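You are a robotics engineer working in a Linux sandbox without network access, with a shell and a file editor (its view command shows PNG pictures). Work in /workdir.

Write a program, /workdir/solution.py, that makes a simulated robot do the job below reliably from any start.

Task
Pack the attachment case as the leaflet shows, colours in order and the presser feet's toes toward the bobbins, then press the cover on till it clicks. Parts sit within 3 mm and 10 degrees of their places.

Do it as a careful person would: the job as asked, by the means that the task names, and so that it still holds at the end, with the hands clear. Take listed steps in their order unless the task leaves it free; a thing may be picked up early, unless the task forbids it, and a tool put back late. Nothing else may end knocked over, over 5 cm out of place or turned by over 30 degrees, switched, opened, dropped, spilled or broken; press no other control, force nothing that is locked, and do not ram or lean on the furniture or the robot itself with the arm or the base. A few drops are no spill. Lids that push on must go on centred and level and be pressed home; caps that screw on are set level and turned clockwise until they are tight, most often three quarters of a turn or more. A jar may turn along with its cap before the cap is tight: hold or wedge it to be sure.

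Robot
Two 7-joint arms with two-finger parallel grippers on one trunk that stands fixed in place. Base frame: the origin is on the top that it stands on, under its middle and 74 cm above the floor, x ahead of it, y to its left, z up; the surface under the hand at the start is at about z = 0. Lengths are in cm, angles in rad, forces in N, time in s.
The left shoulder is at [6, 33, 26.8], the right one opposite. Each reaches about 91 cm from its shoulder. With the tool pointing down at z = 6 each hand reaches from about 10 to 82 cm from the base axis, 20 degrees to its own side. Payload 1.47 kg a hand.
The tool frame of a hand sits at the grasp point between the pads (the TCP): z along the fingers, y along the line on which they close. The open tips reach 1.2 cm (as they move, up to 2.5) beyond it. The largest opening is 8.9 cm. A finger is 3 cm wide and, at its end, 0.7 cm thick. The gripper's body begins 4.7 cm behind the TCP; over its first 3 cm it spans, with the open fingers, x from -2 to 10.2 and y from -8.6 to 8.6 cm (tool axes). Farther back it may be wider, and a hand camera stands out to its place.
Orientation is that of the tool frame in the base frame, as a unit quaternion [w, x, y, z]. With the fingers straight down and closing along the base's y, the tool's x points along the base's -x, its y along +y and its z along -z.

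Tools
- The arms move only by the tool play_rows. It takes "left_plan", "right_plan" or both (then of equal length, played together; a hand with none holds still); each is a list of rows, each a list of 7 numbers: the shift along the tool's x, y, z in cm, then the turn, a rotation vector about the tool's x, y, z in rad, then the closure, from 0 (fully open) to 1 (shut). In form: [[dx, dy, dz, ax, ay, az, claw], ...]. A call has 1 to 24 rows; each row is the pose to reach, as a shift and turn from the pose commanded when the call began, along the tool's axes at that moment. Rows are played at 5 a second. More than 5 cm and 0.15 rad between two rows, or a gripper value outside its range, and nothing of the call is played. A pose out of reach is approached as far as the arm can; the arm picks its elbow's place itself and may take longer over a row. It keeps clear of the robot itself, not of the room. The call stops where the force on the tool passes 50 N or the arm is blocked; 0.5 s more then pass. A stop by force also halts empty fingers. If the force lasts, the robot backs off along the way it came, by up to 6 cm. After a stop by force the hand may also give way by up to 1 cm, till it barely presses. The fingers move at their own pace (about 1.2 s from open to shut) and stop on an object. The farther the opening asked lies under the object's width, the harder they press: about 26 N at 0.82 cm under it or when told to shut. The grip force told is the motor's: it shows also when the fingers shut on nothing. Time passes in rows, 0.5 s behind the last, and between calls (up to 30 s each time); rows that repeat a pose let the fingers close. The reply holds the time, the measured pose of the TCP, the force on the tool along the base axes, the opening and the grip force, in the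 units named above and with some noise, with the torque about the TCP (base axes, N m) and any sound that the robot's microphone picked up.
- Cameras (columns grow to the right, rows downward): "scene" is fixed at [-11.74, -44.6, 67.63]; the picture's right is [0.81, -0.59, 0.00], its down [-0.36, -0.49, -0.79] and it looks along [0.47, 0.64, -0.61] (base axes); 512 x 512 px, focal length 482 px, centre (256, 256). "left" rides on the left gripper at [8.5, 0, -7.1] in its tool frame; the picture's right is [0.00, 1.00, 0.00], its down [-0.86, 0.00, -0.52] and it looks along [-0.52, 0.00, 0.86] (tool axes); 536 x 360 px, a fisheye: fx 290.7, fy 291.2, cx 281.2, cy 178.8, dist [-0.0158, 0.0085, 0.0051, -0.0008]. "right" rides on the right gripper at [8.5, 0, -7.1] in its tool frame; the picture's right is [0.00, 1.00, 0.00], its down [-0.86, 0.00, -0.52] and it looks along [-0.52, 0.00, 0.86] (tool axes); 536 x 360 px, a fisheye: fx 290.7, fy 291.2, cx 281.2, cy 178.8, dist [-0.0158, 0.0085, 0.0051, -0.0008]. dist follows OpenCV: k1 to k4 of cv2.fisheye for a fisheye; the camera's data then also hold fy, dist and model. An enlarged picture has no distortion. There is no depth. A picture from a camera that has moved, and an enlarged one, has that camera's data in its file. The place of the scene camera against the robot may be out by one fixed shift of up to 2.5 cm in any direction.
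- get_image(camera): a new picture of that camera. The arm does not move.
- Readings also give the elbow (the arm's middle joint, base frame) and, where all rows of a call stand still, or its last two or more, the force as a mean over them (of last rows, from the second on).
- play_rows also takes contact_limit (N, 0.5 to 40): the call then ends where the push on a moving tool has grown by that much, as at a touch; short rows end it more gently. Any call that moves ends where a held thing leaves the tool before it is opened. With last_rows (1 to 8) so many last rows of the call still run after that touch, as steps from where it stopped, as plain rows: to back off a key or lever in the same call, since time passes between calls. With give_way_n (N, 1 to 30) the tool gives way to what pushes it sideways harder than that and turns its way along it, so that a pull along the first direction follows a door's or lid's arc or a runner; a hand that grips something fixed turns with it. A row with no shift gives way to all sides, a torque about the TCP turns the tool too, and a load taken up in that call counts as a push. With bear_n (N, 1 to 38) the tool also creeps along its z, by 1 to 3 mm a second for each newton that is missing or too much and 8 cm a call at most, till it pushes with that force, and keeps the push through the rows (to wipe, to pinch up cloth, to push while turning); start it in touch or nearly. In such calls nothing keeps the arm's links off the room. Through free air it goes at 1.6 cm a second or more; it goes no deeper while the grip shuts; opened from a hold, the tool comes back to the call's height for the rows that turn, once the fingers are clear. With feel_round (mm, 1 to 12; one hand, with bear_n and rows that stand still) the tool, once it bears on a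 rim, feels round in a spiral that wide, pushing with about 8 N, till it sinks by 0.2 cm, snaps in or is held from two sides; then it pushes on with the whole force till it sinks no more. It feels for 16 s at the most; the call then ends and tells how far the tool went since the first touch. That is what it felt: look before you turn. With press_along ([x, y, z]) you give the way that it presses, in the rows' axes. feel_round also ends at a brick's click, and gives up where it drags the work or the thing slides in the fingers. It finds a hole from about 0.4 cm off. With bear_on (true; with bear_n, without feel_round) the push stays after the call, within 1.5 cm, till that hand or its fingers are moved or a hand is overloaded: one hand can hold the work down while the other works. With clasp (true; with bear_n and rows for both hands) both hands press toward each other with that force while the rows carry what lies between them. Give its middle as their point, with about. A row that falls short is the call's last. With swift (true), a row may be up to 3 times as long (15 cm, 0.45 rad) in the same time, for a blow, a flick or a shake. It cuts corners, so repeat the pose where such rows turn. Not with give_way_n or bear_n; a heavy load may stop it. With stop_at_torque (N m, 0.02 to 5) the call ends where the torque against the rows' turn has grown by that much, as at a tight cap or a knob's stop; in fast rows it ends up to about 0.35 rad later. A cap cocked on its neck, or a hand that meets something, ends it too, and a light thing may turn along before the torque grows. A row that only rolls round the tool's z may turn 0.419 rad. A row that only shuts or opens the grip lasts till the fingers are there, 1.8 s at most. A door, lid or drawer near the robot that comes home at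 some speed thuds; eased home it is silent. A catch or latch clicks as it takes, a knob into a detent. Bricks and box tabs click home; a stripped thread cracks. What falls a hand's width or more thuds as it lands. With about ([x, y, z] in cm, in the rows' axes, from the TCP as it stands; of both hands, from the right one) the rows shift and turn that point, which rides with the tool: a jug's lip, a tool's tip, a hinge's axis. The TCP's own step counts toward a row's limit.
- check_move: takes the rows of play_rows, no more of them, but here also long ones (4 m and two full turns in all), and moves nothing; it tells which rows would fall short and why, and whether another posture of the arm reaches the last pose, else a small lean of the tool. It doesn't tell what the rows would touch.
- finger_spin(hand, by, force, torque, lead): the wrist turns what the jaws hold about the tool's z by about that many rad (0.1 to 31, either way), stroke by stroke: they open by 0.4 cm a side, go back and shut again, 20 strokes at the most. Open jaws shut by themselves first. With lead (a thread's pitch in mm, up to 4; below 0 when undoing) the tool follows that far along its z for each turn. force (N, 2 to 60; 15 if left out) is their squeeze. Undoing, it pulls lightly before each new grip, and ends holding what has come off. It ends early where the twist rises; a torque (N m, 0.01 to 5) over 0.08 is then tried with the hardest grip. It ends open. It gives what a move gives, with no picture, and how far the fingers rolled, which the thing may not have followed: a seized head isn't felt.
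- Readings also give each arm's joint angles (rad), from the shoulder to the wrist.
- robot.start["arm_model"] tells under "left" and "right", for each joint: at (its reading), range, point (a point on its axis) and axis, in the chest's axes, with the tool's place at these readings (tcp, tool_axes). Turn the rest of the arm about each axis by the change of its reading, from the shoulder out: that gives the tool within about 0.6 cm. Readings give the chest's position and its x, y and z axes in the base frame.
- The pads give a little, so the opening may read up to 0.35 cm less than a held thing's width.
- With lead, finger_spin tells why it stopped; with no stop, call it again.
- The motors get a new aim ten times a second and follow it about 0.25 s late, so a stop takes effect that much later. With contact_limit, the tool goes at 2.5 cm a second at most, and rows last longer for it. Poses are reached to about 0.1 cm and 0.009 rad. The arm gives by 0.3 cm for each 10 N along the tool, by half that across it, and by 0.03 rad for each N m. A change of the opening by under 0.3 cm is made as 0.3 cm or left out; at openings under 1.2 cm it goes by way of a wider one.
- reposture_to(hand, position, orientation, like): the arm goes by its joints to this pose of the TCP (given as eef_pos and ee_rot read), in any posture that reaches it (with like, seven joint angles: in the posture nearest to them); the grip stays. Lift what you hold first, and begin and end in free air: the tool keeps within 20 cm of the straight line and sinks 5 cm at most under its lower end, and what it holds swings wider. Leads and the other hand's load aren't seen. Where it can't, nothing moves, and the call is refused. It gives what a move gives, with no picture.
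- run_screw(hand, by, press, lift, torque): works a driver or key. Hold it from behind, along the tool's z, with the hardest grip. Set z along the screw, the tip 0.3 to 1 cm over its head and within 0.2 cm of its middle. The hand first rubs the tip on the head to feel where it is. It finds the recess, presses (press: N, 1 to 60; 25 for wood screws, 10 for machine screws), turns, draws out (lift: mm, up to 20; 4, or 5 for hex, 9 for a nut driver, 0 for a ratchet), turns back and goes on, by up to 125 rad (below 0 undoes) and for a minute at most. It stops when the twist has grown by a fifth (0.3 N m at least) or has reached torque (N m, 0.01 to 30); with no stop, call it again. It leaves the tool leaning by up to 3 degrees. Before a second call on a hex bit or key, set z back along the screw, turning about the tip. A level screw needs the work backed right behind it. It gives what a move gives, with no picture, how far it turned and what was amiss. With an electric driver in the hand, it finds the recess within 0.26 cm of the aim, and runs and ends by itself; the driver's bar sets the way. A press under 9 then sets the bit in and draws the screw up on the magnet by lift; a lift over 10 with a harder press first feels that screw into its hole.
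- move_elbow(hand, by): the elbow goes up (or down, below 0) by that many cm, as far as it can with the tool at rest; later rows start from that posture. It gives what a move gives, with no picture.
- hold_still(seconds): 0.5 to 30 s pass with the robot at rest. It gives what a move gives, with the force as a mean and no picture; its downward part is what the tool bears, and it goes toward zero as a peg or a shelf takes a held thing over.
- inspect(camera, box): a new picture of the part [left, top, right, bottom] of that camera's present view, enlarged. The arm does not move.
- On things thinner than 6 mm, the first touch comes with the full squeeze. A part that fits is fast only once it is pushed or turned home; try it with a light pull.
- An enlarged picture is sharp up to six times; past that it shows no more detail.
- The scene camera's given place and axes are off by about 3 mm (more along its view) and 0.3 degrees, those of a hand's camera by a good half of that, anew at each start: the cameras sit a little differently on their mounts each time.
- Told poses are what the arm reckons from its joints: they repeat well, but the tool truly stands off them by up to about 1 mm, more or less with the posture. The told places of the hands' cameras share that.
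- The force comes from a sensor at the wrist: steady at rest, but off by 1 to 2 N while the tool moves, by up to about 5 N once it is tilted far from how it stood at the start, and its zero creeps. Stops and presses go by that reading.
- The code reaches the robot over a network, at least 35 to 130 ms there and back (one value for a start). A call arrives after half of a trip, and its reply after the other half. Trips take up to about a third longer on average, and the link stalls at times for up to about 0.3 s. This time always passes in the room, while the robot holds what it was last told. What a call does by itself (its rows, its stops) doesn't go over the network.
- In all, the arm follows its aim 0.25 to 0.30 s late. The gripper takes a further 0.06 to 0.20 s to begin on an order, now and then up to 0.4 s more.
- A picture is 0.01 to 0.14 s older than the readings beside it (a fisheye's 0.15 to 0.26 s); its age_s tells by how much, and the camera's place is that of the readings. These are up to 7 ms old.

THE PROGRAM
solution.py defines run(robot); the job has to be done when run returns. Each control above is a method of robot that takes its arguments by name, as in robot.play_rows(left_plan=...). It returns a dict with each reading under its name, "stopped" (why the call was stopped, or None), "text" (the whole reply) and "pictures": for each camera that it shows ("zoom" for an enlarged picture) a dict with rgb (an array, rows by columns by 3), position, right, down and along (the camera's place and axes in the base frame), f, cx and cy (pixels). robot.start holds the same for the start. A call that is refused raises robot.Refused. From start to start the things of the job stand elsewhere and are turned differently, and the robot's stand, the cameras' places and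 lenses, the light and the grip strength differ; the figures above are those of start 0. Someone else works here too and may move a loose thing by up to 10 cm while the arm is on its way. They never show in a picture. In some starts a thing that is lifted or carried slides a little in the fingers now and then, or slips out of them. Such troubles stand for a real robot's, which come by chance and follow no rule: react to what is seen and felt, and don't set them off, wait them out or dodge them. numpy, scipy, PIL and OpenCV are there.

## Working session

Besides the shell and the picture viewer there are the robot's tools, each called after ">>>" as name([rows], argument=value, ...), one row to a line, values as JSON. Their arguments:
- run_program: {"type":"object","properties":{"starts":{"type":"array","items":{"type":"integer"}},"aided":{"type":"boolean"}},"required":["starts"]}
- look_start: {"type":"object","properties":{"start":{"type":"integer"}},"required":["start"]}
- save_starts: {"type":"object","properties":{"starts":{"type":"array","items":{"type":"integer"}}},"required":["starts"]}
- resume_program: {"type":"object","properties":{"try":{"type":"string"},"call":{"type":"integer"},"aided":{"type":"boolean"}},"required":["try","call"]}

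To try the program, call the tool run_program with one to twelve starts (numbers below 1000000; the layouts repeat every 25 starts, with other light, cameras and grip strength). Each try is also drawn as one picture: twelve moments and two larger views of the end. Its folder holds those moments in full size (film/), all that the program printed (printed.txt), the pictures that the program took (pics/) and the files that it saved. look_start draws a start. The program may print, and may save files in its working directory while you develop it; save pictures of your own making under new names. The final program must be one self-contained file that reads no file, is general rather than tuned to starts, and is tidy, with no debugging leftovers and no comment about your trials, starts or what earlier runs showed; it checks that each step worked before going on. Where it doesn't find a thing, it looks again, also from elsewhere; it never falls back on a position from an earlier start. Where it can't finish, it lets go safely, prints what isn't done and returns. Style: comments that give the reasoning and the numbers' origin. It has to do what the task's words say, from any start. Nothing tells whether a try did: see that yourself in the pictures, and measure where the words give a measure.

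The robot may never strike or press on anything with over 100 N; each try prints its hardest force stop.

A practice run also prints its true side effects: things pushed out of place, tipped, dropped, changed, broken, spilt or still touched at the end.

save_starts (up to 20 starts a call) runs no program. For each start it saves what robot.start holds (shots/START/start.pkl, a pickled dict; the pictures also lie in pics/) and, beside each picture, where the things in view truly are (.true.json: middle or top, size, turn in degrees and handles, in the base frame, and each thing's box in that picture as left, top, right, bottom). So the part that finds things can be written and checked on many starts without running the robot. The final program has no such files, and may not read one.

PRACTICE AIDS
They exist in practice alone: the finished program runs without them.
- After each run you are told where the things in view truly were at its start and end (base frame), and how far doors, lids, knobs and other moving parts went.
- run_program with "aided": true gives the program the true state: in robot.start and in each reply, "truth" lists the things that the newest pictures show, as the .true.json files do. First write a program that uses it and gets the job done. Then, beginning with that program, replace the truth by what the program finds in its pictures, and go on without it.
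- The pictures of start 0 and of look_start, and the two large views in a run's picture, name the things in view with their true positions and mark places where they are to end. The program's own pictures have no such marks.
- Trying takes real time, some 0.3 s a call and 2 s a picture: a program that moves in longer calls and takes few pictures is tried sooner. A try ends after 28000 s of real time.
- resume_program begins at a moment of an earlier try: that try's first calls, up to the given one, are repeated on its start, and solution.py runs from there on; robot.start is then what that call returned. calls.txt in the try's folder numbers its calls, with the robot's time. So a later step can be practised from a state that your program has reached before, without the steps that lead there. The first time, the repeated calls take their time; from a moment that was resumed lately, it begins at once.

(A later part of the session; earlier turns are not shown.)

```bash
cd /workdir && cat src/g_scout.py
```

```text
# ----------------------------------------------------------------------------
# Keeping track of where everything is
# ----------------------------------------------------------------------------

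SURE, LIKELY = 0.6, 0.36  # merits: wrong shapes stay under the first, and few right ones under the second
NEARBY = 72  # the job's parts lie within this of the case; the winder's own bobbins, 80 cm off and more, don't


def solve_mount(sights):
    """The mount and the case's pose that suit all (tool pose, case in the camera's frame) pairs."""
    def errors(x):
        # Spreads: the mount's as described, the table's height, and one sight's scatter.
        terms = [x[:3] / 0.4, x[3:6] / 0.004, x[8:9] / 0.05]
        for tool, seen in sights:
            off = inverse(upright(*x[6:])) @ tool @ MOUNT @ pose(x[:3], x[3:6]) @ seen
            terms += [off[:3, 3] / 0.025, turn_of(off) / 0.0025]
        return np.concatenate(terms)

    case = sights[-1][0] @ MOUNT @ sights[-1][1]
    x = least_squares(errors, [0] * 6 + [*case[:2, 3], 0, yaw_of(case)], loss="soft_l1").x
    log("mount", len(sights), x, errors(x)[7:].reshape(-1, 6).std(0))  # DBG
    return MOUNT @ pose(x[:3], x[3:6]), upright(*x[6:])


class Scout:
    def __init__(self, arms):
        self.arms = arms
        self.parts, self.cover = job_parts(), job_cover()
        self.case = job_case(self.parts)
        self.room = Room(arms, [self.case, self.cover, *self.parts])
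        self.untouched = True  # until then all parts stand as they were laid out

    def missing(self, least=SURE):
        return [thing for thing in self.room.things if thing.merit < least]

    def on_case(self, point, margin=0.0):
        return self.case.T is not None and within(*apply(inverse(self.case.T), point)[:2], 21 + 2 * margin, 14.6 + 2 * margin)

    def seat_for(self, part, like):
        return part.aligned(self.case.T @ part.seat, like)

    def seated(self, part, T):
        """Whether no corner is 2 mm off its place: a pocket has 0.6 mm of play, and its rim is 3.5 mm up."""
        return norm(apply(T, part.shape.hull) - apply(self.seat_for(part, T), part.shape.hull)).max() < 0.2

    def screened(self, view, part, point):
        """The view, knowing what hides a part at a point. The cover hides nothing."""
        near = [t for t in (self.case, *self.parts) if t is not part and t.T is not None and t.body.distance(apply(inverse(t.T), point)) < 6]
        view.screens[1:] = [(thing.body, thing.T) for thing in near]
        return view

    # --- places to look from

    def activate(self, arm):
        """Readies an arm for close work."""
        self.room.park(self.room.other(arm))
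        arm.parked = False
        if not arm.calibrated and self.case.T is not None:
            self.calibrate(arm)

    def visit(self, lookouts):
        """Goes to one after another of those (arm, pose) pairs that it can reach, and yields the arm."""
        for arm, T in lookouts:
            if self.room.posture(arm, T) is not None:
                self.activate(arm)
                if self.room.travel(arm, T):
                    yield arm

    def by_turn(self):
        return sorted(self.arms, key=lambda arm: arm.parked)

    def around(self, point, distance):
        """Lookouts on a point from several sides, about 25 degrees off the vertical where that can be had."""
        return [(arm, arm.aimed(point, twist, tilt, distance)) for arm in self.by_turn()
                for tilt in (0.1, 0.5) for twist in (1.0, -1.0, 2.4, -2.4, 0)]

    def overview(self):
        """With a tilt of 0.3 a picture from up high spans about 1 m by 60 cm; three turns fill the circle."""
        return [(arm, hand_pose((x, arm.side * y, HIGH), yaw, 0.3)) for x, y in ((34, 23), (44, 4), (24, 8), (50, 24), (32, 46))
                for arm in self.arms[::-1] for yaw in (PI, PI / 2, -PI / 2)]

    # --- looking for what is missing

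    def survey(self):
        """The first look round, with both hands up high: it finds the walls, the leaflet and the things."""
        # The first two looks only turn the wrists, since the walls are not known yet.
        lookouts = [(arm, hand_pose((*arm.T[:2, 3], HIGH), PI, 0.2)) for arm in self.arms] + self.overview()
        charts, zoomed = [], []
        # Four looks at the least, so that walls and clutter are seen from both sides.
        while len(charts) < 4 or self.missing(SURE if len(charts) < 7 else LIKELY) or (len(charts) < 8 and not self.room.leaflet):
            reached = next((i for i, (arm, T) in enumerate(lookouts) if self.room.travel(arm, T, TALL + 3)), None)
            if reached is None:
                break
            charts.append(self.take_in(lookouts.pop(reached)[0], zoomed))
            if 4 <= len(charts) <= 8 and self.case.T is not None:
                # It stands by the case. Walls are as pale as paper, and the winder has a leaflet too.
                points = charts[0].points
                score, T = spot_leaflet(charts, (self.room.within_walls(points) > 0) & (norm(points - self.case.place) < 45))
                self.room.leaflet = [(leaflet_body(), T)] if score > 0.65 else []
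                log("leaflet", score, T[:2, 3], np.degrees(yaw_of(T)))  # DBG
        for thing in self.missing(LIKELY):
            thing.lose()
        log("survey", len(charts), self.room.low, self.room.high, *["\n   %s %.2f %s" % (t.name, t.merit, None if t.T is None else (t.T[:3, 3].round(2), round(np.degrees(yaw_of(t.T))))) for t in self.room.things])  # DBG
        for thing in self.room.things:
            thing.merit = float(thing.T is not None)
        self.room.mark_clutter()
        self.untouched = False

    def search(self, thing):
        """Looks for a thing round where it was last, then everywhere; returns whether it was found."""
        near = [] if thing.last_seen is None else self.around(thing.last_seen * (1, 1, 0), 30)
        rest = [lookout for arm in self.by_turn() for lookout in self.overview() if lookout[0] is arm]
        zoomed = []
        for lookouts, most in ((near, 4), (rest, None)):
            for arm in islice(self.visit(lookouts), most):
                self.look_round(arm, zoomed)
                if thing.T is not None:
                    return True
        return False

    def look_round(self, arm, zoomed):
        """Takes in a picture, and has a close look at each part that turned up in it."""
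        self.take_in(arm, zoomed)
        self.room.mark_clutter()
        for part in self.missing():
            if part.T is not None:
                self.study(part)

    def take_in(self, arm, zoomed):
        """Finds what is missing in one picture, with an enlarged one of each find; returns its chart."""
        tag("survey")  # DBG
        view = arm.look()
        table, chart = Chart(view), Chart(view, 0.8)
        self.room.take_in(table)
        for part in self.parts:
            if part.T is not None and not self.untouched and not part.packed and chart.empty_at(part.place):
                log("gone", part.name)  # DBG
                part.lose()
        specks = self.look_at_case(arm, view)
        self.look_at_cover(arm, view)
        known = [thing for thing in self.room.things if thing not in self.missing()]
        specks = chart.specks([(thing.body, thing.T) for thing in known]) + specks
        for speck in specks if self.case.T is not None else ():
            wanted = [part for part in self.missing() if part in self.parts]
            if wanted and norm(speck - self.case.place) < NEARBY and sum(norm(speck - point) < 2.5 for point in zoomed) < 3:
                zoomed.append(speck)
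                self.identify(arm, speck, wanted)
        return table

    def identify(self, arm, speck, wanted):
        """Tells which part a speck is. Parts that are known to be elsewhere compete too: they look much alike."""
        tag(("speck", speck))  # DBG
        view = self.screened(arm.zoom(speck, 4.5), None, speck) if not self.untouched else arm.zoom(speck, 4.5)
        floor = FOAM_TOP * self.on_case(speck)
        near = norm(np.indices(view.image.shape[1::-1]).T - view.pixels(speck)) < 1.5 * view.scale_at(speck)
        # Of two parts with one name, the one that is less sure gets the find.
        kinds = {part.name: part for part in sorted(self.parts, key=lambda p: p.merit, reverse=True)}.values()
        kinds = [part for part in kinds if hued(view, part.hue)[near].mean() > 0.06]
        finds = [(*locate(part, view, upright(*speck[:2], floor), 2.0), part) for part in kinds]
        if not self.untouched:
            finds += [(*tumbled(part, [view], speck, floor), part) for part in kinds if part in wanted]
        log("speck", speck, *["%s %.2f" % (f[2].name, f[0]) for f in finds])  # DBG
        score, T, part = max(finds, key=first, default=(0, None, None))
        if part not in wanted or score < LIKELY / 2:
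            return
        rivals = [p for p in self.parts if p.T is not None and norm(p.place - apply(T, part.middle)) < (2 if self.untouched else 0.8)]
        if score > max(p.merit for p in [part, *rivals]):
            for rival in rivals:
                rival.lose()
            # Once parts may have tumbled, one picture from afar is not enough to be sure.
            part.T, part.merit = T, score if self.untouched else score * SURE

    def study(self, part):
        """Two close looks from different sides tell how a part lies, and whether that is in its seat."""
        near, floor = part.place, FOAM_TOP * self.on_case(part.place)
        tag(("study", part.name, part.T))  # DBG
        views = [self.screened(arm.zoom(near, 4), part, near) for arm in islice(self.visit(self.around(near, 21)), 2)]
        part.lose()
        if not views:
            return
        score, T = tumbled(part, views, near, floor)
        if score < 0.7:
            # With so many more poses to choose from, some fit better by chance; hence the handicap.
            propped = tumbled(part, views, near, floor, True)
            score, T = propped if propped[0] > score + 0.08 else (score, T)
        if part.on_peg and T[2, 2] < 0:
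            T = turned(T, apply(T, part.middle), PI * T[:3, 0])
        log("study", part.name, len(views), "%.2f" % score, "at", apply(T, part.middle), "lean %.2f" % lean_of(T), "lowest %.2f" % part.shape.lowest(T))  # DBG
        if floor and self.in_seat(part, views, score - 0.05):
            return
        if score > 0.45:
            if abs(part.shape.lowest(T)) < 0.25:
                level = upright(*apply(T, part.middle)[:2], part.middle[2], yaw_of(T)) @ pose(-part.middle)
                T = level if lean_of(T) < 0.12 else shifted(T, -part.shape.lowest(T) * EZ)
            part.T, part.merit = T, 1.0

    def in_seat(self, part, views, least=0.55):
        """Whether the pictures show a part in its seat, with at least that merit; if so, it counts as packed."""
        seat = self.case.T @ part.seat
        T = fit(part.shape, seat, views, (0.15, 0.15, 0.1, 0.05, 0.05, 0.1), 0.12)
        score = np.mean([merit(part, T, view) * (not part.lettered or lettering_suits(part, T, view)) for view in views])
        log("in seat", part.name, views[0].n, "%.2f" % score, (inverse(seat) @ T)[:3, 3].round(2), turn_of(inverse(seat) @ T).round(2), self.seated(part, T))  # DBG
        if score < max(least, 0.45) or not self.seated(part, T):
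            return False
        part.T, part.merit, part.packed = seat, 1.0, True
        return True

    def see_again(self, arm, part):
        """A close look just before the grip: the part's exact pose, or None if it is not there."""
        if part is self.cover:
            return self.fit_cover(arm, part.T)
        tag(("pick", part.name, part.T))  # DBG
        view = self.screened(arm.zoom(part.place, 4), part, part.place)
        score, T = locate(part, view, part.T, 1.5)
        log("pick fit", view.n, "%.2f" % score, (T - part.T)[:3, 3], round(wrap(yaw_of(T) - yaw_of(part.T)), 2))  # DBG
        rivals = [p for p in self.parts if p.hue == part.hue and p.name != part.name and part.standing and score < 0.7]
        if score < 0.4 or any(locate(rival, view, part.T, 1.5)[0] > score for rival in rivals):
            return None
        return part.aligned(T, part.T) if part.standing else T

    # --- the case and the cover

    def set_case(self, T):
        self.case.T, self.case.merit = T, 1.0
        for thing in self.room.things:
            if thing.packed:
                thing.T = T @ thing.seat

    def fit_case(self, view, rough, least=0.4):
        """Whether a picture shows the case within about 1 cm of rough; if so, its pose is made exact."""
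        view.screens += [(part.body, rough @ part.seat) for part in self.parts if part.packed]
        score, T = refine(case_shape(self.parts), upright(*rough[:2, 3], 0, yaw_of(rough)), view, 1.2, 0.06)
        log("case fit", view.n, "%.2f" % score, T[:3, 3], turn_of(T @ pose(turn=PI / 2 * EZ)))  # DBG
        if score > least:
            self.set_case(T)
        return score > least

    def find_case(self, arm, view):
        """Whether the case shows anywhere in a whole picture."""
        score, rough = spot_case(view, self.parts)
        log("spot case", score, rough[:2, 3])  # DBG
        # With parts in their seats its two ends look alike from afar.
        return score > 0.3 and any(self.fit_case(arm.zoom(rough[:3, 3], 14), T, 0.55) for T in (rough, rough @ pose(turn=PI * EZ)))

    def look_at_case(self, arm, view):
        """Makes sure of the case's place if it is in the picture; returns where strays lie on it."""
        if self.case.T is None:
            self.find_case(arm, view)
        if self.case.T is None or self.untouched or view.sees(apply(self.case.T, self.case.body.hull)).mean() < 0.95:
            return []
        tag("case")  # DBG
        close = arm.zoom(self.case.place, 13)
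        if self.fit_case(close, self.case.T):
            return strays(close, self.case.T, self.parts)
        if not self.find_case(arm, view):
            self.case.lose()
        return []

    def fit_cover(self, arm, rough):
        """The cover's exact pose if it is within about 1 cm of rough, else None."""
        tag("cover")  # DBG
        score, T = refine(self.cover.shape, rough, arm.zoom(apply(rough, 5 * EZ), 14), 1.2, 0.12)
        log("cover fit", "%.2f" % score, T[:3, 3], turn_of(T))  # DBG
        return T if score > 0.5 else None

    def look_at_cover(self, arm, view):
        if self.cover.T is None:
            score, rough = spot_cover(view)
            self.cover.T = self.fit_cover(arm, rough) if score > 0.5 else None
            self.cover.merit = float(self.cover.T is not None)

    def calibrate(self, arm):
        """Finds how the camera sits on its mount: seen from all round, the case must stay in one place."""
        tag("cal")  # DBG
        sights, way = [], -np.sign(arm.twist(arm.T))
        for twist, tilt, distance in ((-2.2, 0.5, 26), (-1.1, 0.1, 22), (0, 0.5, 20), (1.1, 0.1, 28), (2.2, 0.4, 23)):
            # A case that is far off or very near is in reach only with another tilt.
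            poses = (arm.aimed(self.case.place, way * twist, t, distance) for t in (tilt, -0.15, 0.9))
            if any(self.room.posture(arm, T) is not None and self.room.travel(arm, T) for T in poses):
                view = arm.zoom(self.case.place, 13)
                if not self.fit_case(view, self.case.T):
                    self.case.lose()
                    raise Mishap("the case is not where it was")
                sights.append((arm.T, inverse(view.camera) @ self.case.T))
        arm.calibrated = True
        if len(sights) >= 2:
            arm.mount, T = solve_mount(sights)
            self.set_case(T)

    def review(self):
        """Makes sure that all parts are still in their seats; one that two looks don't show there is studied."""
        doubtful = list(self.parts)
        tag("review")  # DBG
        for arm in islice(self.visit(self.around(self.case.place, 23)), 2):
            view = arm.zoom(self.case.place, 13)
            if not self.fit_case(view, self.case.T):
                self.case.lose()
                raise Mishap("the case is not where it was")
            doubtful = [part for part in doubtful if not self.in_seat(part, [self.screened(view, part, part.place)])]
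            if not doubtful:
                break
        for part in doubtful:
            self.study(part)
```

```bash
cd /workdir && cat src/h_plan.py
```

```text
# ----------------------------------------------------------------------------
# Choosing an arm, a grip and a way
# ----------------------------------------------------------------------------

SPARES = (1.4, 0.7)  # by how much the jaws are wider than a part when they take it; the second in tight places
LOOSE = 0.6  # and when they let go of it in its seat
HOVER = 4.5  # the hand looks from this far back before it takes something
TILTS = (-0.5, 0.95)  # beyond these the camera, or the wrist, comes within 2 cm of the fingertips' level
LOW = 2.0  # things are carried this high over the table: clear of the case, yet with little to fall

# tool: the tool's pose in the part's frame. put: the hand's tilt when it sets the part down.
Grip = namedtuple("Grip", "cost tool width put spare", defaults=SPARES[:1])
Plan = namedtuple("Plan", "arm part grip goal")


def seat_grips(part):
    """The upright grips with which a standing part goes into its seat, each in a list of its own."""
    for rank, (direction, width) in enumerate(part.holds):
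        for yaw in np.arange(12) * PI / 6 if direction is None else (direction - PI / 2, direction + PI / 2):
            yield [Grip(3 * rank, hand_pose(part.pinch, yaw) @ pose((-part.shown, 0, -tip_reach(width))), width, 0.0)]


def closing_lines(part):
    """The directions, square to a part's faces and not far from level, in which the jaws can close on it."""
    x, y, z = part.T[:3, :3].T
    if not part.round:
        lines = [x, y, z]
    elif abs(z[2]) > 0.95:
        lines = [np.cos(angle) * x + np.sin(angle) * y for angle in np.arange(6) * PI / 6]
    else:
        lines = [unit(np.cross(z, EZ)), z]
    # Of three square directions, one is always within 0.62 rad of level.
    return [sign * line for line in lines if abs(line[2]) < np.sin(0.62) for sign in (1, -1)]


def pinched(points):
    """Width, middle and size (in cells of 2.5 mm) of the patch on which the jaws would hold; None if they wouldn't.

    The points are a part's, in the tool's axes from between the fingertips.
    """
    inside = np.minimum(1.5 - abs(points[:, 0]), -points[:, 2])
    swept, held = points[inside > -0.1], points[inside > 0.15]
    if not len(held):
        return None
    # The widest place has to lie well within the pads and on both sides alike, or the part is squeezed out.
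    low, high = swept[:, 1].min(), swept[:, 1].max()
    sides = [{*map(tuple, np.rint(held[abs(held[:, 1] - y) < 0.04, ::2] / 0.25))} for y in (low, high)]
    size = len(sides[0] & sides[1])
    return (high - low, (low + high) / 2, size) if size >= 3 and 0.7 < high - low < OPEN - SPARES[0] else None


def table_grips(part):
    """Grips with which a part, however it lies, can be set down elsewhere and as near upright as may be.

    For each way of turning the hand they come as a list. The wrist tips the part about the
    line on which the jaws close; from near upright it then drops onto its base by itself.
    """
    skin = apply(part.T, part.body.skin(0.12 if part.body is part.shape else 0.3))
    heights = {part.body.lowest(part.T) + z for z in (0.2, 0.6, 1.2, part.pinch[2])}
    fingers = gripper_shape(2.0)
    for line, tilt in product(closing_lines(part), (0, 0.45, 0.9, TILTS[0])):
        R = upright(0, 0, 0, np.arctan2(-line[0], line[1])) @ pose(turn=np.arcsin(line[2]) * EX) @ pose(turn=(PI + tilt) * EY)
        ups = [sign * R[:3, :3].T @ part.T[:3, 2] for sign in ((1, -1) if part.on_peg else (1,))]
        puts = [np.clip(np.arctan2(up[0], -up[2]), *TILTS) for up in ups]
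        askew, put = min((np.arccos(np.clip(up @ (np.sin(t), 0, -np.cos(t)), -1, 1)), t) for up, t in zip(ups, puts))
        corner = fingers.lowest(R @ pose((0, 0, -tip_reach(2.0))))
        grips = []
        for height, aside in product(heights, np.arange(-2, 2.1, 0.5)):
            tips = shifted(R, part.place * (1, 1, 0) + aside * unit(np.cross(line, EZ)) + (height - corner) * EZ)
            if patch := pinched(apply(inverse(tips), skin)):
                width, middle, size = patch
                tool = inverse(part.T) @ tips @ pose((0, middle, -tip_reach(width)))
                grip = Grip(0, tool, width, put)
                fall = part.body.lowest(put_down(part, grip, np.zeros(3), 0))
                if gripper_shape(width + SPARES[0]).lowest(part.T @ tool) > 0.1:
                    grips.append(grip._replace(cost=8 * askew + 2 * abs(tilt) + 8 * abs(line[2]) + 3 * fall + 12 / size + 0.3 * abs(aside)))
        yield grips


def put_down(part, grip, place, yaw):
    """The part's pose over a place when it, or a fingertip, just touches the table."""
    tool = hand_pose((0, 0, 0), yaw, grip.put)
    T = tool @ inverse(grip.tool)
    lowest = min(part.body.lowest(T), gripper_shape(grip.width).lowest(tool))
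    return shifted(T, place - apply(T, part.middle) * (1, 1, 0) - lowest * EZ)


def load_points(part, grip):
    """Points on the hand and what it holds, in the tool frame."""
    return np.vstack([hand_points(round(grip.width, 1), 1.0), apply(inverse(grip.tool), part.body.skin(0.8))])


def lifted(tool):
    """Where a carry starts and ends: 1.2 cm up, and farther back if the hand leans to get under something."""
    return shifted(backed(tool, 3 * (PI - lean_of(tool))), 1.2 * EZ)


class Planner:
    def __init__(self, scout):
        self.scout, self.room = scout, scout.room

    def crowding(self, tool, gap, but):
        """A cost for little room round the hand on its way in; infinite under 1.2 mm."""
        points = hand_points(round(gap, 1), 0.4)
        free = self.room.clearances(np.vstack([apply(backed(tool, cm), points) for cm in (0, HOVER / 2, HOVER)]), but)
        return np.inf if free.min() < 0.12 else 6 * (np.maximum(1.2 - free, 0) ** 2).sum()

    @staticmethod
    def strain(arm, tool):
        """A cost for a wrist near its stop and an arm near its limits, 17 and 71 cm from shoulder to wrist."""
        twist, reach = abs(arm.twist(tool)), norm(apply(tool, -24.7 * EZ) - arm.shoulder)
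        if twist > 2.9 or not 17 < reach < 71:
            return np.inf
        return 4 * max(twist - 2, 0) ** 2 + 0.3 * max(26 - reach, reach - 60, 0)

    def takes(self, part, grip_lists, beside):
        """(cost, arm, grip, joint angles) for the best grip of each list that there is room for, the best first."""
        takes = []
        for grips in grip_lists:
            best = Grip(np.inf, None, 0, 0)
            for grip in sorted((g._replace(cost=g.cost + 3 * i, spare=spare) for g in grips for i, spare in enumerate(SPARES)), key=first):
                if grip.cost < best.cost:
                    cost = grip.cost + self.crowding(part.T @ grip.tool, grip.width + grip.spare, [part, *beside])
                    best = min(best, grip._replace(cost=cost), key=first)
            for arm in self.room.arms if best.cost < np.inf else ():
                take = part.T @ best.tool
                # A grip that has failed at this place is tried again only after the others.
                failures = sum(norm((T - take)[:3, 3]) < 2 and norm(turn_of(inverse(T) @ take)) < 0.4 for T in part.failed)
                cost = best.cost + self.strain(arm, take) + 0.3 * abs(arm.twist(take) - arm.twist(arm.T)) + 2 * arm.parked + 5 * failures
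                if cost < np.inf and (joints := self.room.posture(arm, take)) is not None:
                    takes.append((cost, arm, best, joints))
        return sorted(takes, key=first)

    def gives(self, arm, part, grip, goals):
        """(cost, plan) for each of the (cost, goal) pairs at which the arm can let go."""
        for cost, goal in goals:
            give = goal @ grip.tool
            cost += self.strain(arm, give) + 0.5 * abs(arm.twist(give) - arm.twist(part.T @ grip.tool))
            if cost < np.inf and self.room.posture(arm, give) is not None:
                cost += self.crowding(give, grip.width + LOOSE, [part, self.scout.case])
                if cost < np.inf:
                    yield cost, Plan(arm, part, grip, goal)

    def seats(self, part):
        """The (cost, goal) pairs of a part's seat: all turns in which it looks the same."""
        return [(0, self.scout.case.T @ part.seat @ pose(turn=turn * EZ)) for turn in np.arange(0, 6.2, part.alike or PI / 2)]

    def free_places(self, arm, part):
        """Three places on bare table, with the most room round them, from which some arm can bring the part home."""
        def space(taken):
            return CELL * cv2.distanceTransform((~taken).astype(np.uint8), cv2.DIST_L2, 5)

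        def reaches(some_arm, points):
            # Between these distances from the shoulder the hand can tilt either way.
            return abs(norm(points[..., :2] - some_arm.shoulder[:2]) - 44) < 13

        points, heights = cell_points(0), heights_of(self.room.fixed() + self.room.loose([part]), 0)
        room = np.minimum(space((heights > 0) | ~self.room.bare) - norm(part.body.bounds[1][:2]), 7)
        # The hand needs more room by tall things than by parts.
        room = np.minimum(room, np.minimum(space(heights > CLEAR), self.room.within_walls(points)) - 9)
        over_seat = apply(self.scout.case.T @ part.seat, part.pinch + 2 * EZ)
        packers = [a for a in self.room.arms if self.room.posture(a, a.over(over_seat, 0, 0)) is not None]
        worth = room - 0.05 * norm(points - part.place) - 8 * ~np.any([reaches(a, points) for a in packers], 0)
        worth[~reaches(arm, points) | (points[..., 0] < 18) | (room < 1)] = -np.inf
        places = []
        while len(places) < 3 and worth.max() > -np.inf:
            places.append(points[np.unravel_index(worth.argmax(), CELLS)])
            worth[norm(points - places[-1]) < 5] = -np.inf
        return places

    @staticmethod
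    def table_goals(arm, part, grip, places):
        return [(rank, put_down(part, grip, place, arm.bearing(pose(place)) + PI + twist))
                for rank, place in enumerate(places) for twist in (0, 1.0, -1.0, 2.0, -2.0)]

    def over(self, plan):
        """Where the carry ends: a seat is looked at from above what is packed round it."""
        give = plan.goal @ plan.grip.tool
        if not self.scout.on_case(plan.goal[:3, 3]):
            return lifted(give)
        return shifted(give, (5.5 if plan.part is self.scout.cover else 3.0) * EZ)

    def carry(self, plan, take, joints, alone=False):
        """The rows from the take to over the goal, if the arm can also go down there; else None."""
        arm, part, grip, goal = plan
        rows = between(take, lifted(take), 0.7)
        joints = self.room.rollout(arm, joints, rows, alone)
        if joints is None:
            return None
        way = self.room.route(arm, rows[-1], joints, self.over(plan), load_points(part, grip), LOW, [part], alone)
        if way is None or self.room.rollout(arm, way[1], between(way[0][-1], goal @ grip.tool, 3), alone) is None:
            return None
        return rows + way[0]

    def approach(self, plan, joints):
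        """The rows to where the hand looks before it takes the part, if all the plan holds and the robot agrees."""
        arm, part, grip, goal = plan
        # The other arm is sent aside only for a plan that could work.
        if not self.room.other(arm).parked and not self.carry(plan, part.T @ grip.tool, joints, alone=True):
            return None
        self.scout.activate(arm)
        take, points = part.T @ grip.tool, hand_points(round(grip.width + grip.spare, 1), 1.0)
        onward = self.carry(plan, take, joints)
        if onward is None:
            return None
        self.room.rise(arm)
        arm.raise_elbow()
        way = self.room.route(arm, arm.T, arm.joints, backed(take, HOVER), points, CLEAR, [part])
        return way[0] if way and arm.would_follow(way[0], [take], onward, [goal @ grip.tool]) else None

    def choose(self, options):
        """The best of the (cost, plan, joint angles) that holds up, with the rows to its start; or None."""
        failed = []
        for cost, plan, joints in sorted(options, key=first):
            # What failed twice with an arm and a grip is likely their fault.
            if len(failed) < 20 and sum(arm is plan.arm and grip is plan.grip for arm, grip in failed) < 2:
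                way = self.approach(plan, joints)
                log("option", plan.arm.name, plan.part.name, "cost %.1f" % cost, "w %.2f" % plan.grip.width, plan.grip.spare, "lean %.2f put %.2f" % (PI - lean_of(plan.part.T @ plan.grip.tool), plan.grip.put), "twists %.2f %.2f" % (plan.arm.twist(plan.part.T @ plan.grip.tool), plan.arm.twist(plan.goal @ plan.grip.tool)), "goal", plan.goal[:3, 3].round(1), way and len(way))  # DBG
                if way:
                    return plan, way
                failed.append((plan.arm, plan.grip))
        return None

    def to_seat(self, part):
        takes = self.takes(part, seat_grips(part), ()) if part.standing else []
        return self.choose([(cost + more, plan, joints) for cost, arm, grip, joints in takes
                            for more, plan in self.gives(arm, part, grip, self.seats(part))])

    def to_table(self, part):
        places = {arm: self.free_places(arm, part) for arm in self.room.arms}
        return self.choose([(cost + more, plan, joints) for cost, arm, grip, joints in self.takes(part, table_grips(part), ())[:12]
                            for more, plan in self.gives(arm, part, grip, self.table_goals(arm, part, grip, places[arm]))])

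    def in_the_way(self, part):
        """The neighbours without which the part could be taken, the nearest first."""
        near = [p for p in self.scout.parts if p is not part and p.T is not None and norm(p.place - part.place) < 7]
        grips = list(table_grips(part))
        return [p for p in sorted(near, key=lambda p: norm(p.place - part.place)) if self.takes(part, grips, [p])] or near
```

```bash
cd /workdir && cat src/i_job.py src/z_debug.py build.py ed.py
```

```text
# ----------------------------------------------------------------------------
# The job
# ----------------------------------------------------------------------------

SQUEEZE = 0.8  # asked under a part's width, this gives the full 26 N
PATIENCE = 12  # steps for one thing; one that lands upside down after a slip takes about six


class Job:
    def __init__(self, robot):
        self.arms = [Arm(robot, name) for name in ("left", "right")]
        _ST["arms"] = self.arms  # DBG
        self.scout = Scout(self.arms)
        self.room, self.planner = self.scout.room, Planner(self.scout)
        self.parts, self.cover, self.case = self.scout.parts, self.scout.cover, self.scout.case
        self.load = None  # the plan whose part is in the hand
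        self.reviewed = False

    def begin(self):
        tag("start")  # DBG
        for arm in self.arms:
            self.room.take_in(Chart(arm.view(arm.robot.start["pictures"][arm.name])))
            arm.go(shifted(arm.T, (HIGH - arm.T[2, 3]) * EZ), 4.5)
        self.scout.survey()

    def work(self):
        """Takes step after step, each chosen from what is known by then."""
        while (thing := self.next_thing()) is not None:
            thing.steps += 1
            try:
                self.step(thing)
            except Mishap as trouble:
                print(f"{thing.name}: {trouble}")
                log("MISHAP", thing.name, trouble)  # DBG
                self.recover(thing)

    def next_thing(self):
        due = [part for part in self.parts if not part.packed] or [self.cover]
        if self.case.T is None:
            due = [self.case]
        return next((thing for thing in due if not thing.packed and thing.steps < PATIENCE), None)

    def step(self, thing):
        log("==", thing.name, thing.T is not None and thing.place.round(2))  # DBG
        if thing.T is None:
            self.look_for(thing)
        elif thing is self.cover and not self.reviewed:
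            self.scout.review()
            self.reviewed = all(part.packed for part in self.parts)
        elif choice := self.planner.to_seat(thing):
            self.move(choice, self.seat)
        else:
            # No one grip does it: it lies on its side, in a tight place, or out of the packing arm's reach.
            self.move(self.planner.to_table(thing) or self.make_room(thing), self.set_down)

    def look_for(self, thing):
        if not self.scout.search(thing):
            # It may have been taken for another part, so those are looked for afresh; three rounds are enough.
            for part in self.parts:
                if not part.packed and part.hue == thing.hue:
                    part.lose()
            thing.steps += PATIENCE // 3
            print(f"{thing.name}: it was not found")

    def make_room(self, part):
        for neighbour in self.planner.in_the_way(part):
            if choice := self.planner.to_table(neighbour):
                return choice
        part.lose()
        raise Mishap("no arm can take it where it lies")

    def recover(self, thing):
        """Empties the hand, and looks whether things round the thing are still as they were."""
        try:
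            if self.load:
                self.put_away(self.load)
            if thing.T is not None:
                for arm in islice(self.scout.visit(self.scout.around(thing.place * (1, 1, 0), 30)), 1):
                    self.scout.look_round(arm, [])
        except Mishap as trouble:
            print(f"{thing.name}: {trouble}")
            log("MISHAP in recovery", thing.name, trouble)  # DBG

    # --- taking, carrying and setting down

    def move(self, choice, let_go):
        plan = self.pick(*choice)
        if plan:
            self.bring(plan)
            let_go(plan)

    def pick(self, plan, way):
        """Takes hold of the part; returns the plan with the grip as it came out, or None to plan anew."""
        arm, part, grip, _ = plan
        arm.asked = min(grip.width + grip.spare, OPEN)
        arm.sweep(way)
        arm.raise_elbow()
        before, T = part.T, self.scout.see_again(arm, part)
        if T is None:
            part.lose()
            raise Mishap("it is not where it was")
        part.T, take = T, T @ grip.tool
        if norm(turn_of(inverse(before) @ T)) > 0.35 or self.planner.crowding(take, arm.asked, [part]) == np.inf:
            log("replan")  # DBG
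            return None
        part.failed.append(take)
        arm.land(backed(take, HOVER - 1))
        if arm.feel(take, 0.5, 5):
            arm.go(backed(take, HOVER))
            raise Mishap("the fingers met something on their way down")
        arm.set_gap(grip.width - SQUEEZE)
        log("gripped", arm.gap, (inverse(take) @ arm.T)[:3, 3], arm.force)  # DBG
        # The pads give, so the opening reads about 1 mm under the width.
        if abs(arm.gap + 0.1 - grip.width) > 0.4:
            self.release(plan, grip.spare, HOVER)
            part.lose()
            raise Mishap("the jaws did not close on it as they should")
        part.failed.pop()
        part.packed = False
        self.reviewed &= part is self.cover
        # The jaws have drawn it to their middle, and square if they close on flat sides.
        tool = grip.tool @ pose((inverse(take) @ arm.T)[:3, 3] * (1, 0, 1))
        self.load = plan._replace(grip=grip._replace(tool=tool))
        return self.load

    def loaded(self, move, *arguments):
        """Makes a move, and goes on only if the jaws are still held apart by their load."""
        arm, part, grip, _ = self.load
        try:
            return move(*arguments)
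        finally:
            part.T = arm.T @ inverse(grip.tool)
            if arm.gap < grip.width - 0.6 or "left the tool" in (arm.stopped or ""):
                log("DROP", part.name, part.place, arm.gap)  # DBG
                self.load, self.reviewed = None, False
                part.lose()
                arm.set_gap(grip.width + LOOSE)
                raise Mishap("it slipped out of the fingers")

    def bring(self, plan):
        way = self.planner.carry(plan, plan.arm.T, plan.arm.joints)
        if way is None:
            plan.part.failed.append(plan.arm.T)
            raise Mishap("no way was found to carry it")
        log("carry", len(way), "top %.1f" % (max(T[2, 3] for T in way) - plan.arm.T[2, 3]))  # DBG
        self.loaded(plan.arm.sweep, way)

    def release(self, plan, spare, back):
        self.load = None
        plan.arm.set_gap(plan.grip.width + spare)
        plan.arm.go(backed(plan.arm.T, back), 1.2)

    def set_down(self, plan):
        arm, part, grip, goal = plan
        self.loaded(arm.feel, shifted(goal @ grip.tool, -0.3 * EZ), 0.2, 3)
        log("set down", (part.T - goal)[:3, 3], "lean %.2f" % lean_of(part.T), "fall %.2f" % part.body.lowest(part.T))  # DBG
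        if part.standing and abs(part.body.lowest(part.T)) < 0.3:
            part.T = upright(*part.T[:2, 3], 0, yaw_of(part.T))
        else:
            part.lose()
        self.release(plan, SPARES[0], HOVER)

    def put_away(self, plan):
        """Sets the load down on a free place or, if there is no way to one, on what is under it."""
        arm, part, grip, _ = plan
        places = self.planner.free_places(arm, part) if self.case.T is not None else []
        for _, away in sorted(self.planner.gives(arm, part, grip, self.planner.table_goals(arm, part, grip, places)), key=first):
            if way := self.planner.carry(away, arm.T, arm.joints):
                self.loaded(arm.sweep, way)
                self.set_down(away)
                break
        else:
            self.loaded(arm.feel, shifted(arm.T, -part.body.lowest(part.T) * EZ), 0.3, 3)
            self.release(plan, LOOSE, HOVER)
        # It may have sat otherwise in the fingers than was thought.
        part.lose()

    # --- into the seat

    def seat(self, plan):
        arm, part, grip, goal = plan
        on_case = inverse(self.case.T) @ self.scout.seat_for(part, goal)
        # How far above its seat a thing meets the peg's tip, the pocket's rim or, for the cover, the foam's edge.
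        rim = (PEG_TOP if part.on_peg else FOAM_TOP) - part.seat[2, 3]
        for _ in range(3):
            held = self.look_at_seat(plan._replace(goal=self.case.T @ on_case))
            target = self.case.T @ on_case @ inverse(held)
            if part is self.cover:
                # It is put in line while its rim is still above the oil bottle's tip.
                self.loaded(arm.land, shifted(target, 4.8 * EZ))
            self.loaded(arm.land, shifted(target, (rim + 0.3) * EZ))
            arm.heard = ""
            self.loaded(arm.feel, shifted(target, -0.4 * EZ), 0.1, 2.5)
            short = arm.T[2, 3] - target[2, 3]
            log("probe", part.name, "short %.2f" % short, "side", (arm.T - target)[:2, 3], arm.force)  # DBG
            # On a rim it stops 3.5 mm short or more. The cover rests on its catch, 2 mm short.
            if short < 0.3 and self.press(arm) if part is self.cover else short < 0.17:
                break
            self.loaded(arm.go, self.planner.over(plan._replace(goal=self.case.T @ on_case)), 1.0)
        else:
            raise Mishap("it does not go into its seat")
        part.T = self.case.T @ on_case
        self.release(plan, LOOSE, 3.5)
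        if part is self.cover:
            part.packed = True
            return
        tag(("after", part.name, part.T))  # DBG
        if not self.scout.in_seat(part, [self.scout.screened(arm.zoom(part.place, 3.5), part, part.place)]):
            self.scout.study(part)

    def look_at_seat(self, plan):
        """Finds the case, and the load's pose in the tool frame, from one stand: so the arm's errors cancel."""
        arm, part, grip, goal = plan
        tag(("seat", part.name, inverse(grip.tool)))  # DBG
        view = arm.zoom(goal[:3, 3], 14 if part is self.cover else 8)
        if part is not self.cover:
            view.screens.append((part.body, part.T))
        # Through the cover the case's edges are fainter.
        if not self.scout.fit_case(view, self.case.T, 0.33 if part is self.cover else 0.5):
            self.loaded(arm.go, shifted(arm.T, 12 * EZ))
            if not self.scout.find_case(arm, arm.look()):
                self.case.lose()
            raise Mishap("the case is not where it was")
        tag(("held", part.name, inverse(grip.tool)))  # DBG
        if part is not self.cover:
            view = arm.zoom(part.place, 3)
        del view.screens[1:]
        tips = arm.T @ pose((0, 0, tip_reach(grip.width)))
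        spin = 0.1 if part.round and part.alike else 0.004
        # As gripped it can only be off along the pads. Slid in them it may also be lower, or tipped;
        # one picture tells that less well, so it has to fit clearly better.
        fits = [(0.03, fit(part.shape, shifted(part.T, tips[:3, 0] * x), [view], (0.15, 0.08, 0.01, 0.004, 0.006, spin), 0.08, tips))
                for x in (0, -0.12, 0.12)]
        fits += [(0, fit(part.shape, shifted(part.T, -z * EZ), [view], (0.4, 0.08, 0.4, 0.004, 0.15, spin), 0.1, tips))
                 for z in (0, 0.2, 0.45)]
        score, T = max(((bonus + support(part.shape, T, view), T) for bonus, T in fits), key=first)
        D = inverse(tips) @ T @ inverse(part.T) @ tips  # DBG
        log("held fit", view.n, "%.2f" % score, D[:3, 3], turn_of(D))  # DBG
        if score < 0.5 or lean_of(T) > 0.15:
            raise Mishap("it has turned in the fingers")
        return inverse(arm.T) @ T

    def press(self, arm):
        """Presses harder and harder until the catch clicks; it may take 45 N, and the robot stops at 50."""
        for newtons in (30, 46, None):
            # The arm gives by 0.3 cm for each 10 N, and the fingers slide until their tips bear on the top.
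            rows = between(arm.T, shifted(arm.T, -1.8 * EZ), 0.1)
            arm.play(rows, **({"contact_limit": float(np.clip(newtons - arm.force[2], 1, 40))} if newtons else {}))
            log("press", newtons, arm.T[:3, 3], arm.force, arm.heard, arm.stopped)  # DBG
            if "snap" in arm.heard or "click" in arm.heard:
                return True
        return False

    def finish(self):
        """Lets go of what is held, and takes both hands up and aside."""
        for arm in self.arms:
            try:
                if self.load:
                    self.put_away(self.load)
                self.room.rise(arm)
                self.room.park(arm)
            except Mishap as trouble:
                print(f"{arm.name} arm: {trouble}")


def run(robot):
    job = Job(robot)
    try:
        job.begin()
        job.work()
    except Mishap as trouble:
        print("Given up:", trouble)
    job.finish()
    undone = [part.name for part in job.parts if not part.packed] + ["cover"] * (not job.cover.packed)
    print("Not done: " + ", ".join(undone) if undone else "All parts are packed, and the cover has clicked home.")


import pickle as _pk
_LF = open("log.txt", "w"); _PF = open("z.pkl", "wb"); _ST = {"tag": "", "n": 0, "arms": []}
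np.set_printoptions(suppress=True, linewidth=200, precision=3)
def log(*a):
    print("%6.1f" % max([x.time for x in _ST["arms"]] + [0]), *a, file=_LF, flush=True)
def tag(t): _ST["tag"] = t
def keep(arm, view):
    p = {k: v for k, v in view.data.items() if k != "rgb"}
    p.update(png=cv2.imencode(".png", view.data["rgb"])[1], tag=_ST["tag"], T=arm.T, mount=arm.mount, gap=arm.gap, arm=arm.name, q=arm.joints, n=_ST["n"], time=arm.time)
    view.n = _ST["n"]; _ST["n"] += 1
    _pk.dump(p, _PF); _PF.flush()
import glob,sys
mode=sys.argv[1] if len(sys.argv)>1 else 'debug'
files=sorted(glob.glob('/workdir/src/[a-y]_*.py'))
if mode=='final':
    out=''.join(l for f in files for l in open(f) if not l.rstrip().endswith('# DBG'))
else:
    out=''.join(open(f).read() for f in files+['/workdir/src/z_debug.py']+sys.argv[2:])
compile(out,'solution.py','exec')
open('/workdir/solution.py','w').write(out);print(mode,out.count('\n'),'lines')
def sub(path, old, new, count=1):
    path='/workdir/src/'+path
    s=open(path).read()
    assert old in s, (path, old)
    open(path,'w').write(s.replace(old,new,count))
def span(path, a, b, new):
    """replace from the start of a up to the start of b"""
    path='/workdir/src/'+path
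    s=open(path).read()
    i=s.index(a); j=len(s) if b is None else s.index(b,i+1)
    open(path,'w').write(s[:i]+new+s[j:])
```

```bash
cd /workdir && cat sim.py lib.py dev.py
```

```text
"""Kinematic stand-in for the robot, with true poses for perception: checks the planner on all layouts."""
from lib import *
import lib, sys, time, traceback
LOG=[]
def _log(*a): LOG.append(' '.join(str(x) for x in a))
lib.log=_log; lib.keep=lambda *a:None
class Ref(Exception): pass
class Dummy: n=0; screens=[]
class Sim:
    Refused=Ref
    def __init__(s,n,rng,slip):
        s.start=load(n); s.rng=rng; s.slip=slip; s.t=0; s.hits=[]; s.drops=0
        tr=truth(n); s.parts=job_parts(); s.cover=job_cover(); s.case=job_case(s.parts)
        P=lambda t: upright(*t['centre'][:2],0,np.radians(t['yaw']))
        by=lambda k:[t for t in tr if t['name'].endswith(k)]
        s.case.T=P(by('attachment case')[0]) if by('attachment case') else upright(26,{6:8.5,12:13.5}[n%25],0,-PI/2)
        c=s.case.T[:3,3]
        s.cover.T=P(by('cover')[0]) if by('cover') else upright(c[0]-8,c[1]+31,0,-1.5)
        pools={k:[t for t in by(k) if norm(np.array(t['centre'])-c)<70] for k in('plastic bobbin','bobbin case','pack','zip foot','gliding foot','hemming foot','oil bottle','seam guide')}
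        for p in s.parts:
            k='plastic bobbin' if p.on_peg else 'pack' if p.lettered else p.name
            p.T=P(pools[k].pop(0)) if pools[k] else None
        for p in s.parts:
            while p.T is None:
                T=upright(c[0]+rng.uniform(-5,10),c[1]+rng.uniform(-45,-20),0,rng.uniform(-3,3))
                if all(q.T is None or norm((q.T-T)[:3,3])>6 for q in s.parts): p.T=T
        lf=by('case leaflet'); s.leaf=P(lf[0])@pose((0,-9.75,0)) if lf else upright(c[0]+16,c[1],0,-PI/2)
        s.low,s.high=np.array([-np.inf,c[1]-98]),c[:2]+(36,62.5)
        s.things=[s.case,s.cover,*s.parts]
        s.arms={k:Arm(s,k) for k in('left','right')}; s.held=None
        for a in s.arms.values(): a.limits=np.array(s.start['arm_model'][a.name]['range']).T+np.array([[-1],[1]])*OFF_STOPS*0.9; a.T=a.chain(a.joints)[0]
        s.stand=stand_shape(); s.leafb=leaflet_body(); s.maxj3=0
    def reply(s,stopped=None,heard=None):
        r=dict(stopped=stopped,heard=heard,time=s.t,text='every row is in reach')
        for k,a in s.arms.items():
            q=Rotation.from_matrix(a.T[:3,:3]).as_quat()
            r.update({k+'_eef_pos':a.T[:3,3],k+'_ee_rot':q[[3,0,1,2]],k+'_joint angles':a.joints,k+'_finger_gap':a.gap,k+'_contact_force':np.zeros(3)})
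        return r
    def floor(s,p):
        l=apply(inverse(s.case.T),p.place)
        if not within(l[0],l[1],21,14.6): return 0
        return p.seat[2,3] if norm(l[:2]-p.seat[:2,3])<0.2 and lean_of(p.T)<0.1 else FOAM_TOP
    def settle(s,p,tumble=False):
        m=p.place
        for k in range(200):
            if tumble and p is not s.cover:
                st=stances(p,False); S=upright(0,0,0,s.rng.uniform(-PI,PI))@st[s.rng.integers(min(len(st),6))]; at=m+s.rng.normal(0,2.5,3)
            else:
                at=m; d=-p.T[2,:3]; lim=0.7 if not p.on_peg else 1.1
                if p.on_peg and d[2]>0: p.T=turned(p.T,m,PI*p.T[:3,0]); d=-p.T[2,:3]
                e=ConvexHull(p.body.hull).equations[:,:3]; best=-EZ if lean_of(p.T)<lim else e[(e@d).argmax()]
                w=p.T[:3,:3]@best; S=turned(p.T,m,unit(np.cross(w,-EZ)+1e-9)*np.arccos(np.clip(-w[2],-1,1)))
                if tumble: at=m+s.rng.normal(0,0.3*k,3)
            p.T=shifted(S,at-apply(S,p.middle)); p.T=shifted(p.T,(s.floor(p)-p.body.lowest(p.T))*EZ)
            pts=apply(p.T,p.body.skin(0.3))
            if not tumble or (p.place[0]>5 and all(b.distance(apply(inverse(T),pts)).min()>-0.02 for b,T in [(q.body,q.T) for q in s.things if q is not p]+[(s.leafb,s.leaf),(s.stand,np.eye(4))])): break
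        if tumble: _log('SIMDROP',p.name,p.place,'lean %.2f'%lean_of(p.T),'floor',s.floor(p))
    def play_rows(s,contact_limit=None,**pl):
        (k,rows),=pl.items(); a=s.arms[k[:-5]]; T0=a.T; assert len(rows)<=24; last=np.eye(4)
        for r in rows:
            st=pose(r[:3],r[3:6]); assert norm((st-last)[:3,3])<=5 and norm(turn_of(inverse(last)@st))<=0.15; last=st
            T=T0@st; q=a.solve(a.joints,T,12); s.t+=0.2
            if q is None: s.hits.append('IK '+a.name); _log('IKFAIL',a.joints,(T-a.T)[:3,3]); return s.reply()
            a.joints=q; a.T=T; want=OPEN*(1-r[6]); s.maxj3=max(s.maxj3,abs(q[2]))
            if s.held and s.held[0] is a:
                _,p,rel=s.held; p.T=T@rel
                if want>a.gap: s.held=None; s.settle(p)
                elif contact_limit and min(p.body.lowest(p.T)-s.floor(p),gripper_shape(a.gap).lowest(T))<=0.02: return s.reply('as was asked','snap' if contact_limit>10 else None)
                elif not contact_limit and p.body.lowest(p.T)>1.9 and s.rng.random()<s.slip/25 and s.drops<4:
                    s.held=None; s.drops+=1; s.settle(p,True); a.gap=want; return s.reply('the held thing left the tool')
            if not(s.held and s.held[0] is a):
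                for p in s.things[1:]:
                    if want<a.gap and norm(p.place-T[:3,3])<5:
                        l=apply(inverse(T@pose((0,0,tip_reach(want+0.8))))@p.T,p.body.skin(0.15)); l=l[(abs(l[:,0])<1.5)&(l[:,2]<0)&(abs(l[:,1])<a.gap/2)]
                        if len(l) and np.ptp(l[:,1])>want: s.held=(a,p,inverse(T)@p.T); want=np.ptp(l[:,1])-0.1; break
                a.gap=want
            pts=apply(T,hand_points(round(a.gap,1),1.0)); mine=s.held[1] if s.held else None
            if pts[:,2].min()<-0.25: s.hits.append('table')
            for name,b,B in [(q.name,q.body,q.T) for q in s.things if q is not mine]+[('leaflet',s.leafb,s.leaf),('stand',s.stand,np.eye(4))]:
                l=apply(inverse(B),pts); lo,hi=b.bounds; l=l[((l>lo)&(l<hi)).all(1)]
                if len(l) and b.distance(l).min()<-0.1: s.hits.append(name); _log('HIT',name)
        return s.reply()
    def check_move(s,**pl): return s.reply()
    def move_elbow(s,hand,by):
        a=s.arms[hand]; q=a.posture(a.T)
        if q is not None: a.joints=q
        return s.reply()
def patch(sim):
    true=lambda sc,t: sim.things[sc.room.things.index(t)]
    Arm.zoom=lambda *a: Dummy()
    Scout.screened=lambda s,v,*a:v
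    def begin(job):
        sc=job.scout
        for a in job.arms: a.read(sim.reply()); a.go(shifted(a.T,(HIGH-a.T[2,3])*EZ),4.5)
        for t in sc.room.things: t.T,t.merit=true(sc,t).T,1.0
        r=sc.room; r.low,r.high,r.leaflet=sim.low,sim.high,[(leaflet_body(),sim.leaf)]; r.bare[:]=True; sc.untouched=False
    Job.begin=begin
    def take_in(sc,arm,zoomed):
        V=View(sim.start['pictures'][arm.name],arm.T@MOUNT,[(gripper_shape(arm.gap),arm.T),(sim.leafb,sim.leaf)])
        for t in sc.missing():
            if V.sees(true(sc,t).place[None])[0]: t.T,t.merit=true(sc,t).T,(0.5 if t in sc.parts else 1)
    Scout.take_in=take_in; Room.mark_clutter=lambda s:None
    def in_seat(sc,p,v,least=0):
        p.packed=bool(sc.seated(p,true(sc,p).T)); return p.packed
    Scout.in_seat=in_seat
    def study(sc,p):
        n=len(list(islice(sc.visit(sc.around(p.place,21)),2))); _log('study views',n)
        if n<2: sim.hits.append('views%d'%n)
        p.T,p.merit=true(sc,p).T,1.0; in_seat(sc,p,0)
    Scout.study=study
    Scout.see_again=lambda sc,arm,p:(p.aligned(true(sc,p).T,p.T) if p.standing else true(sc,p).T) if norm(true(sc,p).place-p.place)<1.5 else None
    Scout.fit_case=lambda *a:True
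    def cal(sc,arm):
        n=0;way=-np.sign(arm.twist(arm.T))
        for tw,ti,d in ((-2.2,0.5,26),(-1.1,0.1,22),(0,0.5,20),(1.1,0.1,28),(2.2,0.4,23)):
            n+=any(sc.room.posture(arm,T) is not None and sc.room.travel(arm,T) for T in (arm.aimed(sc.case.place,way*tw,t,d) for t in (ti,-0.15,0.9)))
        arm.calibrated=True
        if n<4: sim.hits.append('cal%d'%n)
    Scout.calibrate=cal
    Job.look_at_seat=lambda job,plan: inverse(plan.grip.tool)
def trial(n,seed,slip):
    LOG.clear(); sim=Sim(n,np.random.default_rng(seed),slip); patch(sim); t=time.process_time()
    lib.print=_log
    job=Job(sim); lib._ST['arms']=[]
    try: job.begin(); job.work(); job.finish()
    except BaseException: _log(traceback.format_exc()); print(traceback.format_exc()[-600:])
    bad=[t.name for t,u in zip(job.room.things[1:],sim.things[1:]) if not(t.packed and job.scout.seated(t,u.T))]
    open('v/sim_%d_%d.txt'%(n,seed),'w').write('\n'.join(LOG))
    opts=[l for l in LOG if l.startswith('option')]
    print(n,seed,'BAD '+str(bad) if bad else 'ok','t %d cpu %d'%(sim.t,time.process_time()-t),'steps',sum(t.steps for t in job.room.things),'max',max(t.steps for t in job.room.things),'drops',sim.drops,'puts',sum(l.startswith('set down') for l in LOG),'failopt',sum(l.endswith('None') for l in opts),'parks',sum(l.startswith('parked') for l in LOG),'j3 %.1f'%sim.maxj3,'top',max(float(l.split()[-1]) for l in LOG if l.startswith('carry')),'mis',sum(l.startswith('MISHAP') for l in LOG),set(sim.hits) or '',flush=True)
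if __name__=='__main__':
    slip=float(sys.argv[1]); seed=int(sys.argv[2])
    for n in sys.argv[3:]: trial(int(n),seed,slip)
import os
os.environ["OMP_NUM_THREADS"]=os.environ["OPENBLAS_NUM_THREADS"]="1"
import glob
for f in sorted(glob.glob('/workdir/src/[a-y]_*.py')): exec(compile(open(f).read(),f,'exec'))
from dev import load,truth,montage,pickle,json
_a=0.5428
M0=pose((8.5,0,-7.1));M0[:3,:3]=np.array([[0,1,0],[-np.cos(_a),0,-np.sin(_a)],[-np.sin(_a),0,np.cos(_a)]]).T
def mkview(p,fix=np.eye(4)):
    T=pose(p['tp']);T[:3,:3]=p['tR']
    V=View(p,T@M0@fix,[(gripper_shape(p.get('gap',8.9)),T)]);V.tool=T
    return V
def draw(V,items,gain=1.4):
    im=np.clip(V.image*gain,0,255).astype(np.uint8).copy()
    for S,T in items:
        P,uv,n,w=V.edges_of(S,T)
        if not len(P): continue
        sl=np.hypot(1.0,0.015*V.scale_at(T[:3,3]));o,st=V.nearest_edges(uv,n,sl);g=st*np.exp(-(o/sl)**2/2)
        for (u,v),a,b in zip(uv,g,w): cv2.circle(im,(int(u*16+.5),int(v*16+.5)),20 if b>.3 else 10,(255,0,0) if a<.3 else (0,255,255),-1,cv2.LINE_AA,4)
    return im
def pics(run):
    out=[];f=open(f'/workdir/runs/{run}/z.pkl','rb')
    while True:
        try:p=pickle.load(f)
        except EOFError:break
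        p['rgb']=cv2.imdecode(p.pop('png'),1);out.append(p)
    return out
def pv(p,mount=None):
    V=View(p,p['T']@(p['mount'] if mount is None else mount),[(gripper_shape(p['gap']),p['T'])]);V.tool=p['T'];return V
def log(*a):pass
def tag(*a):pass
np.set_printoptions(suppress=True,linewidth=200,precision=3)
class FakeRobot:
    def __init__(s,n): s.start=load(n)
_ST={'arms':[]}
import pickle,json,numpy as np,cv2
def load(s): return pickle.load(open(f'/workdir/shots/{s}/start.pkl','rb'))
def truth(s):
    T={}
    for c in ['scene','left','right']:
        for t in json.load(open(f'/workdir/shots/{s}/pics/000_{c}.true.json'))['things']:
            T[(t['name'],tuple(t['centre']))]=t
    return list(T.values())
def project(p,X):
    X=np.asarray(X,float)
    d=X-np.asarray(p['position'])
    x=d@np.asarray(p['right']);y=d@np.asarray(p['down']);z=d@np.asarray(p['along'])
    if p.get('model')=='fisheye':
        r=np.hypot(x,y)+1e-12; th=np.arctan2(r,z); k=p['dist']; t2=th*th
        td=th*(1+t2*(k[0]+t2*(k[1]+t2*(k[2]+t2*k[3]))))
        return np.stack([p['cx']+p['f']*td*x/r,p['cy']+p['fy']*td*y/r],-1)
    return np.stack([p['cx']+p['f']*x/z,p['cy']+p.get('fy',p['f'])*y/z],-1)
def sample(p,X):
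    uv=project(p,X).astype(np.float32)
    return cv2.remap(p['rgb'],uv[...,0],uv[...,1],cv2.INTER_CUBIC)
def readpic(path):
    p=json.load(open(path.replace('.png','.json')))
    p={k:(np.array(v) if isinstance(v,list) else v) for k,v in p.items()}
    p['rgb']=cv2.imread(path)[...,::-1].copy()
    return p
def montage(ims,cols,path,size=None):
    if size: ims=[cv2.resize(i,size,interpolation=cv2.INTER_AREA) for i in ims]
    h=max(i.shape[0] for i in ims);w=max(i.shape[1] for i in ims)
    rows=(len(ims)+cols-1)//cols
    m=np.zeros((rows*h,cols*w,3),np.uint8)
    for k,i in enumerate(ims):
        if i.ndim==2: i=np.dstack([i]*3)
        m[k//cols*h:k//cols*h+i.shape[0],k%cols*w:k%cols*w+i.shape[1]]=i
    cv2.imwrite(path,m[...,::-1])
```

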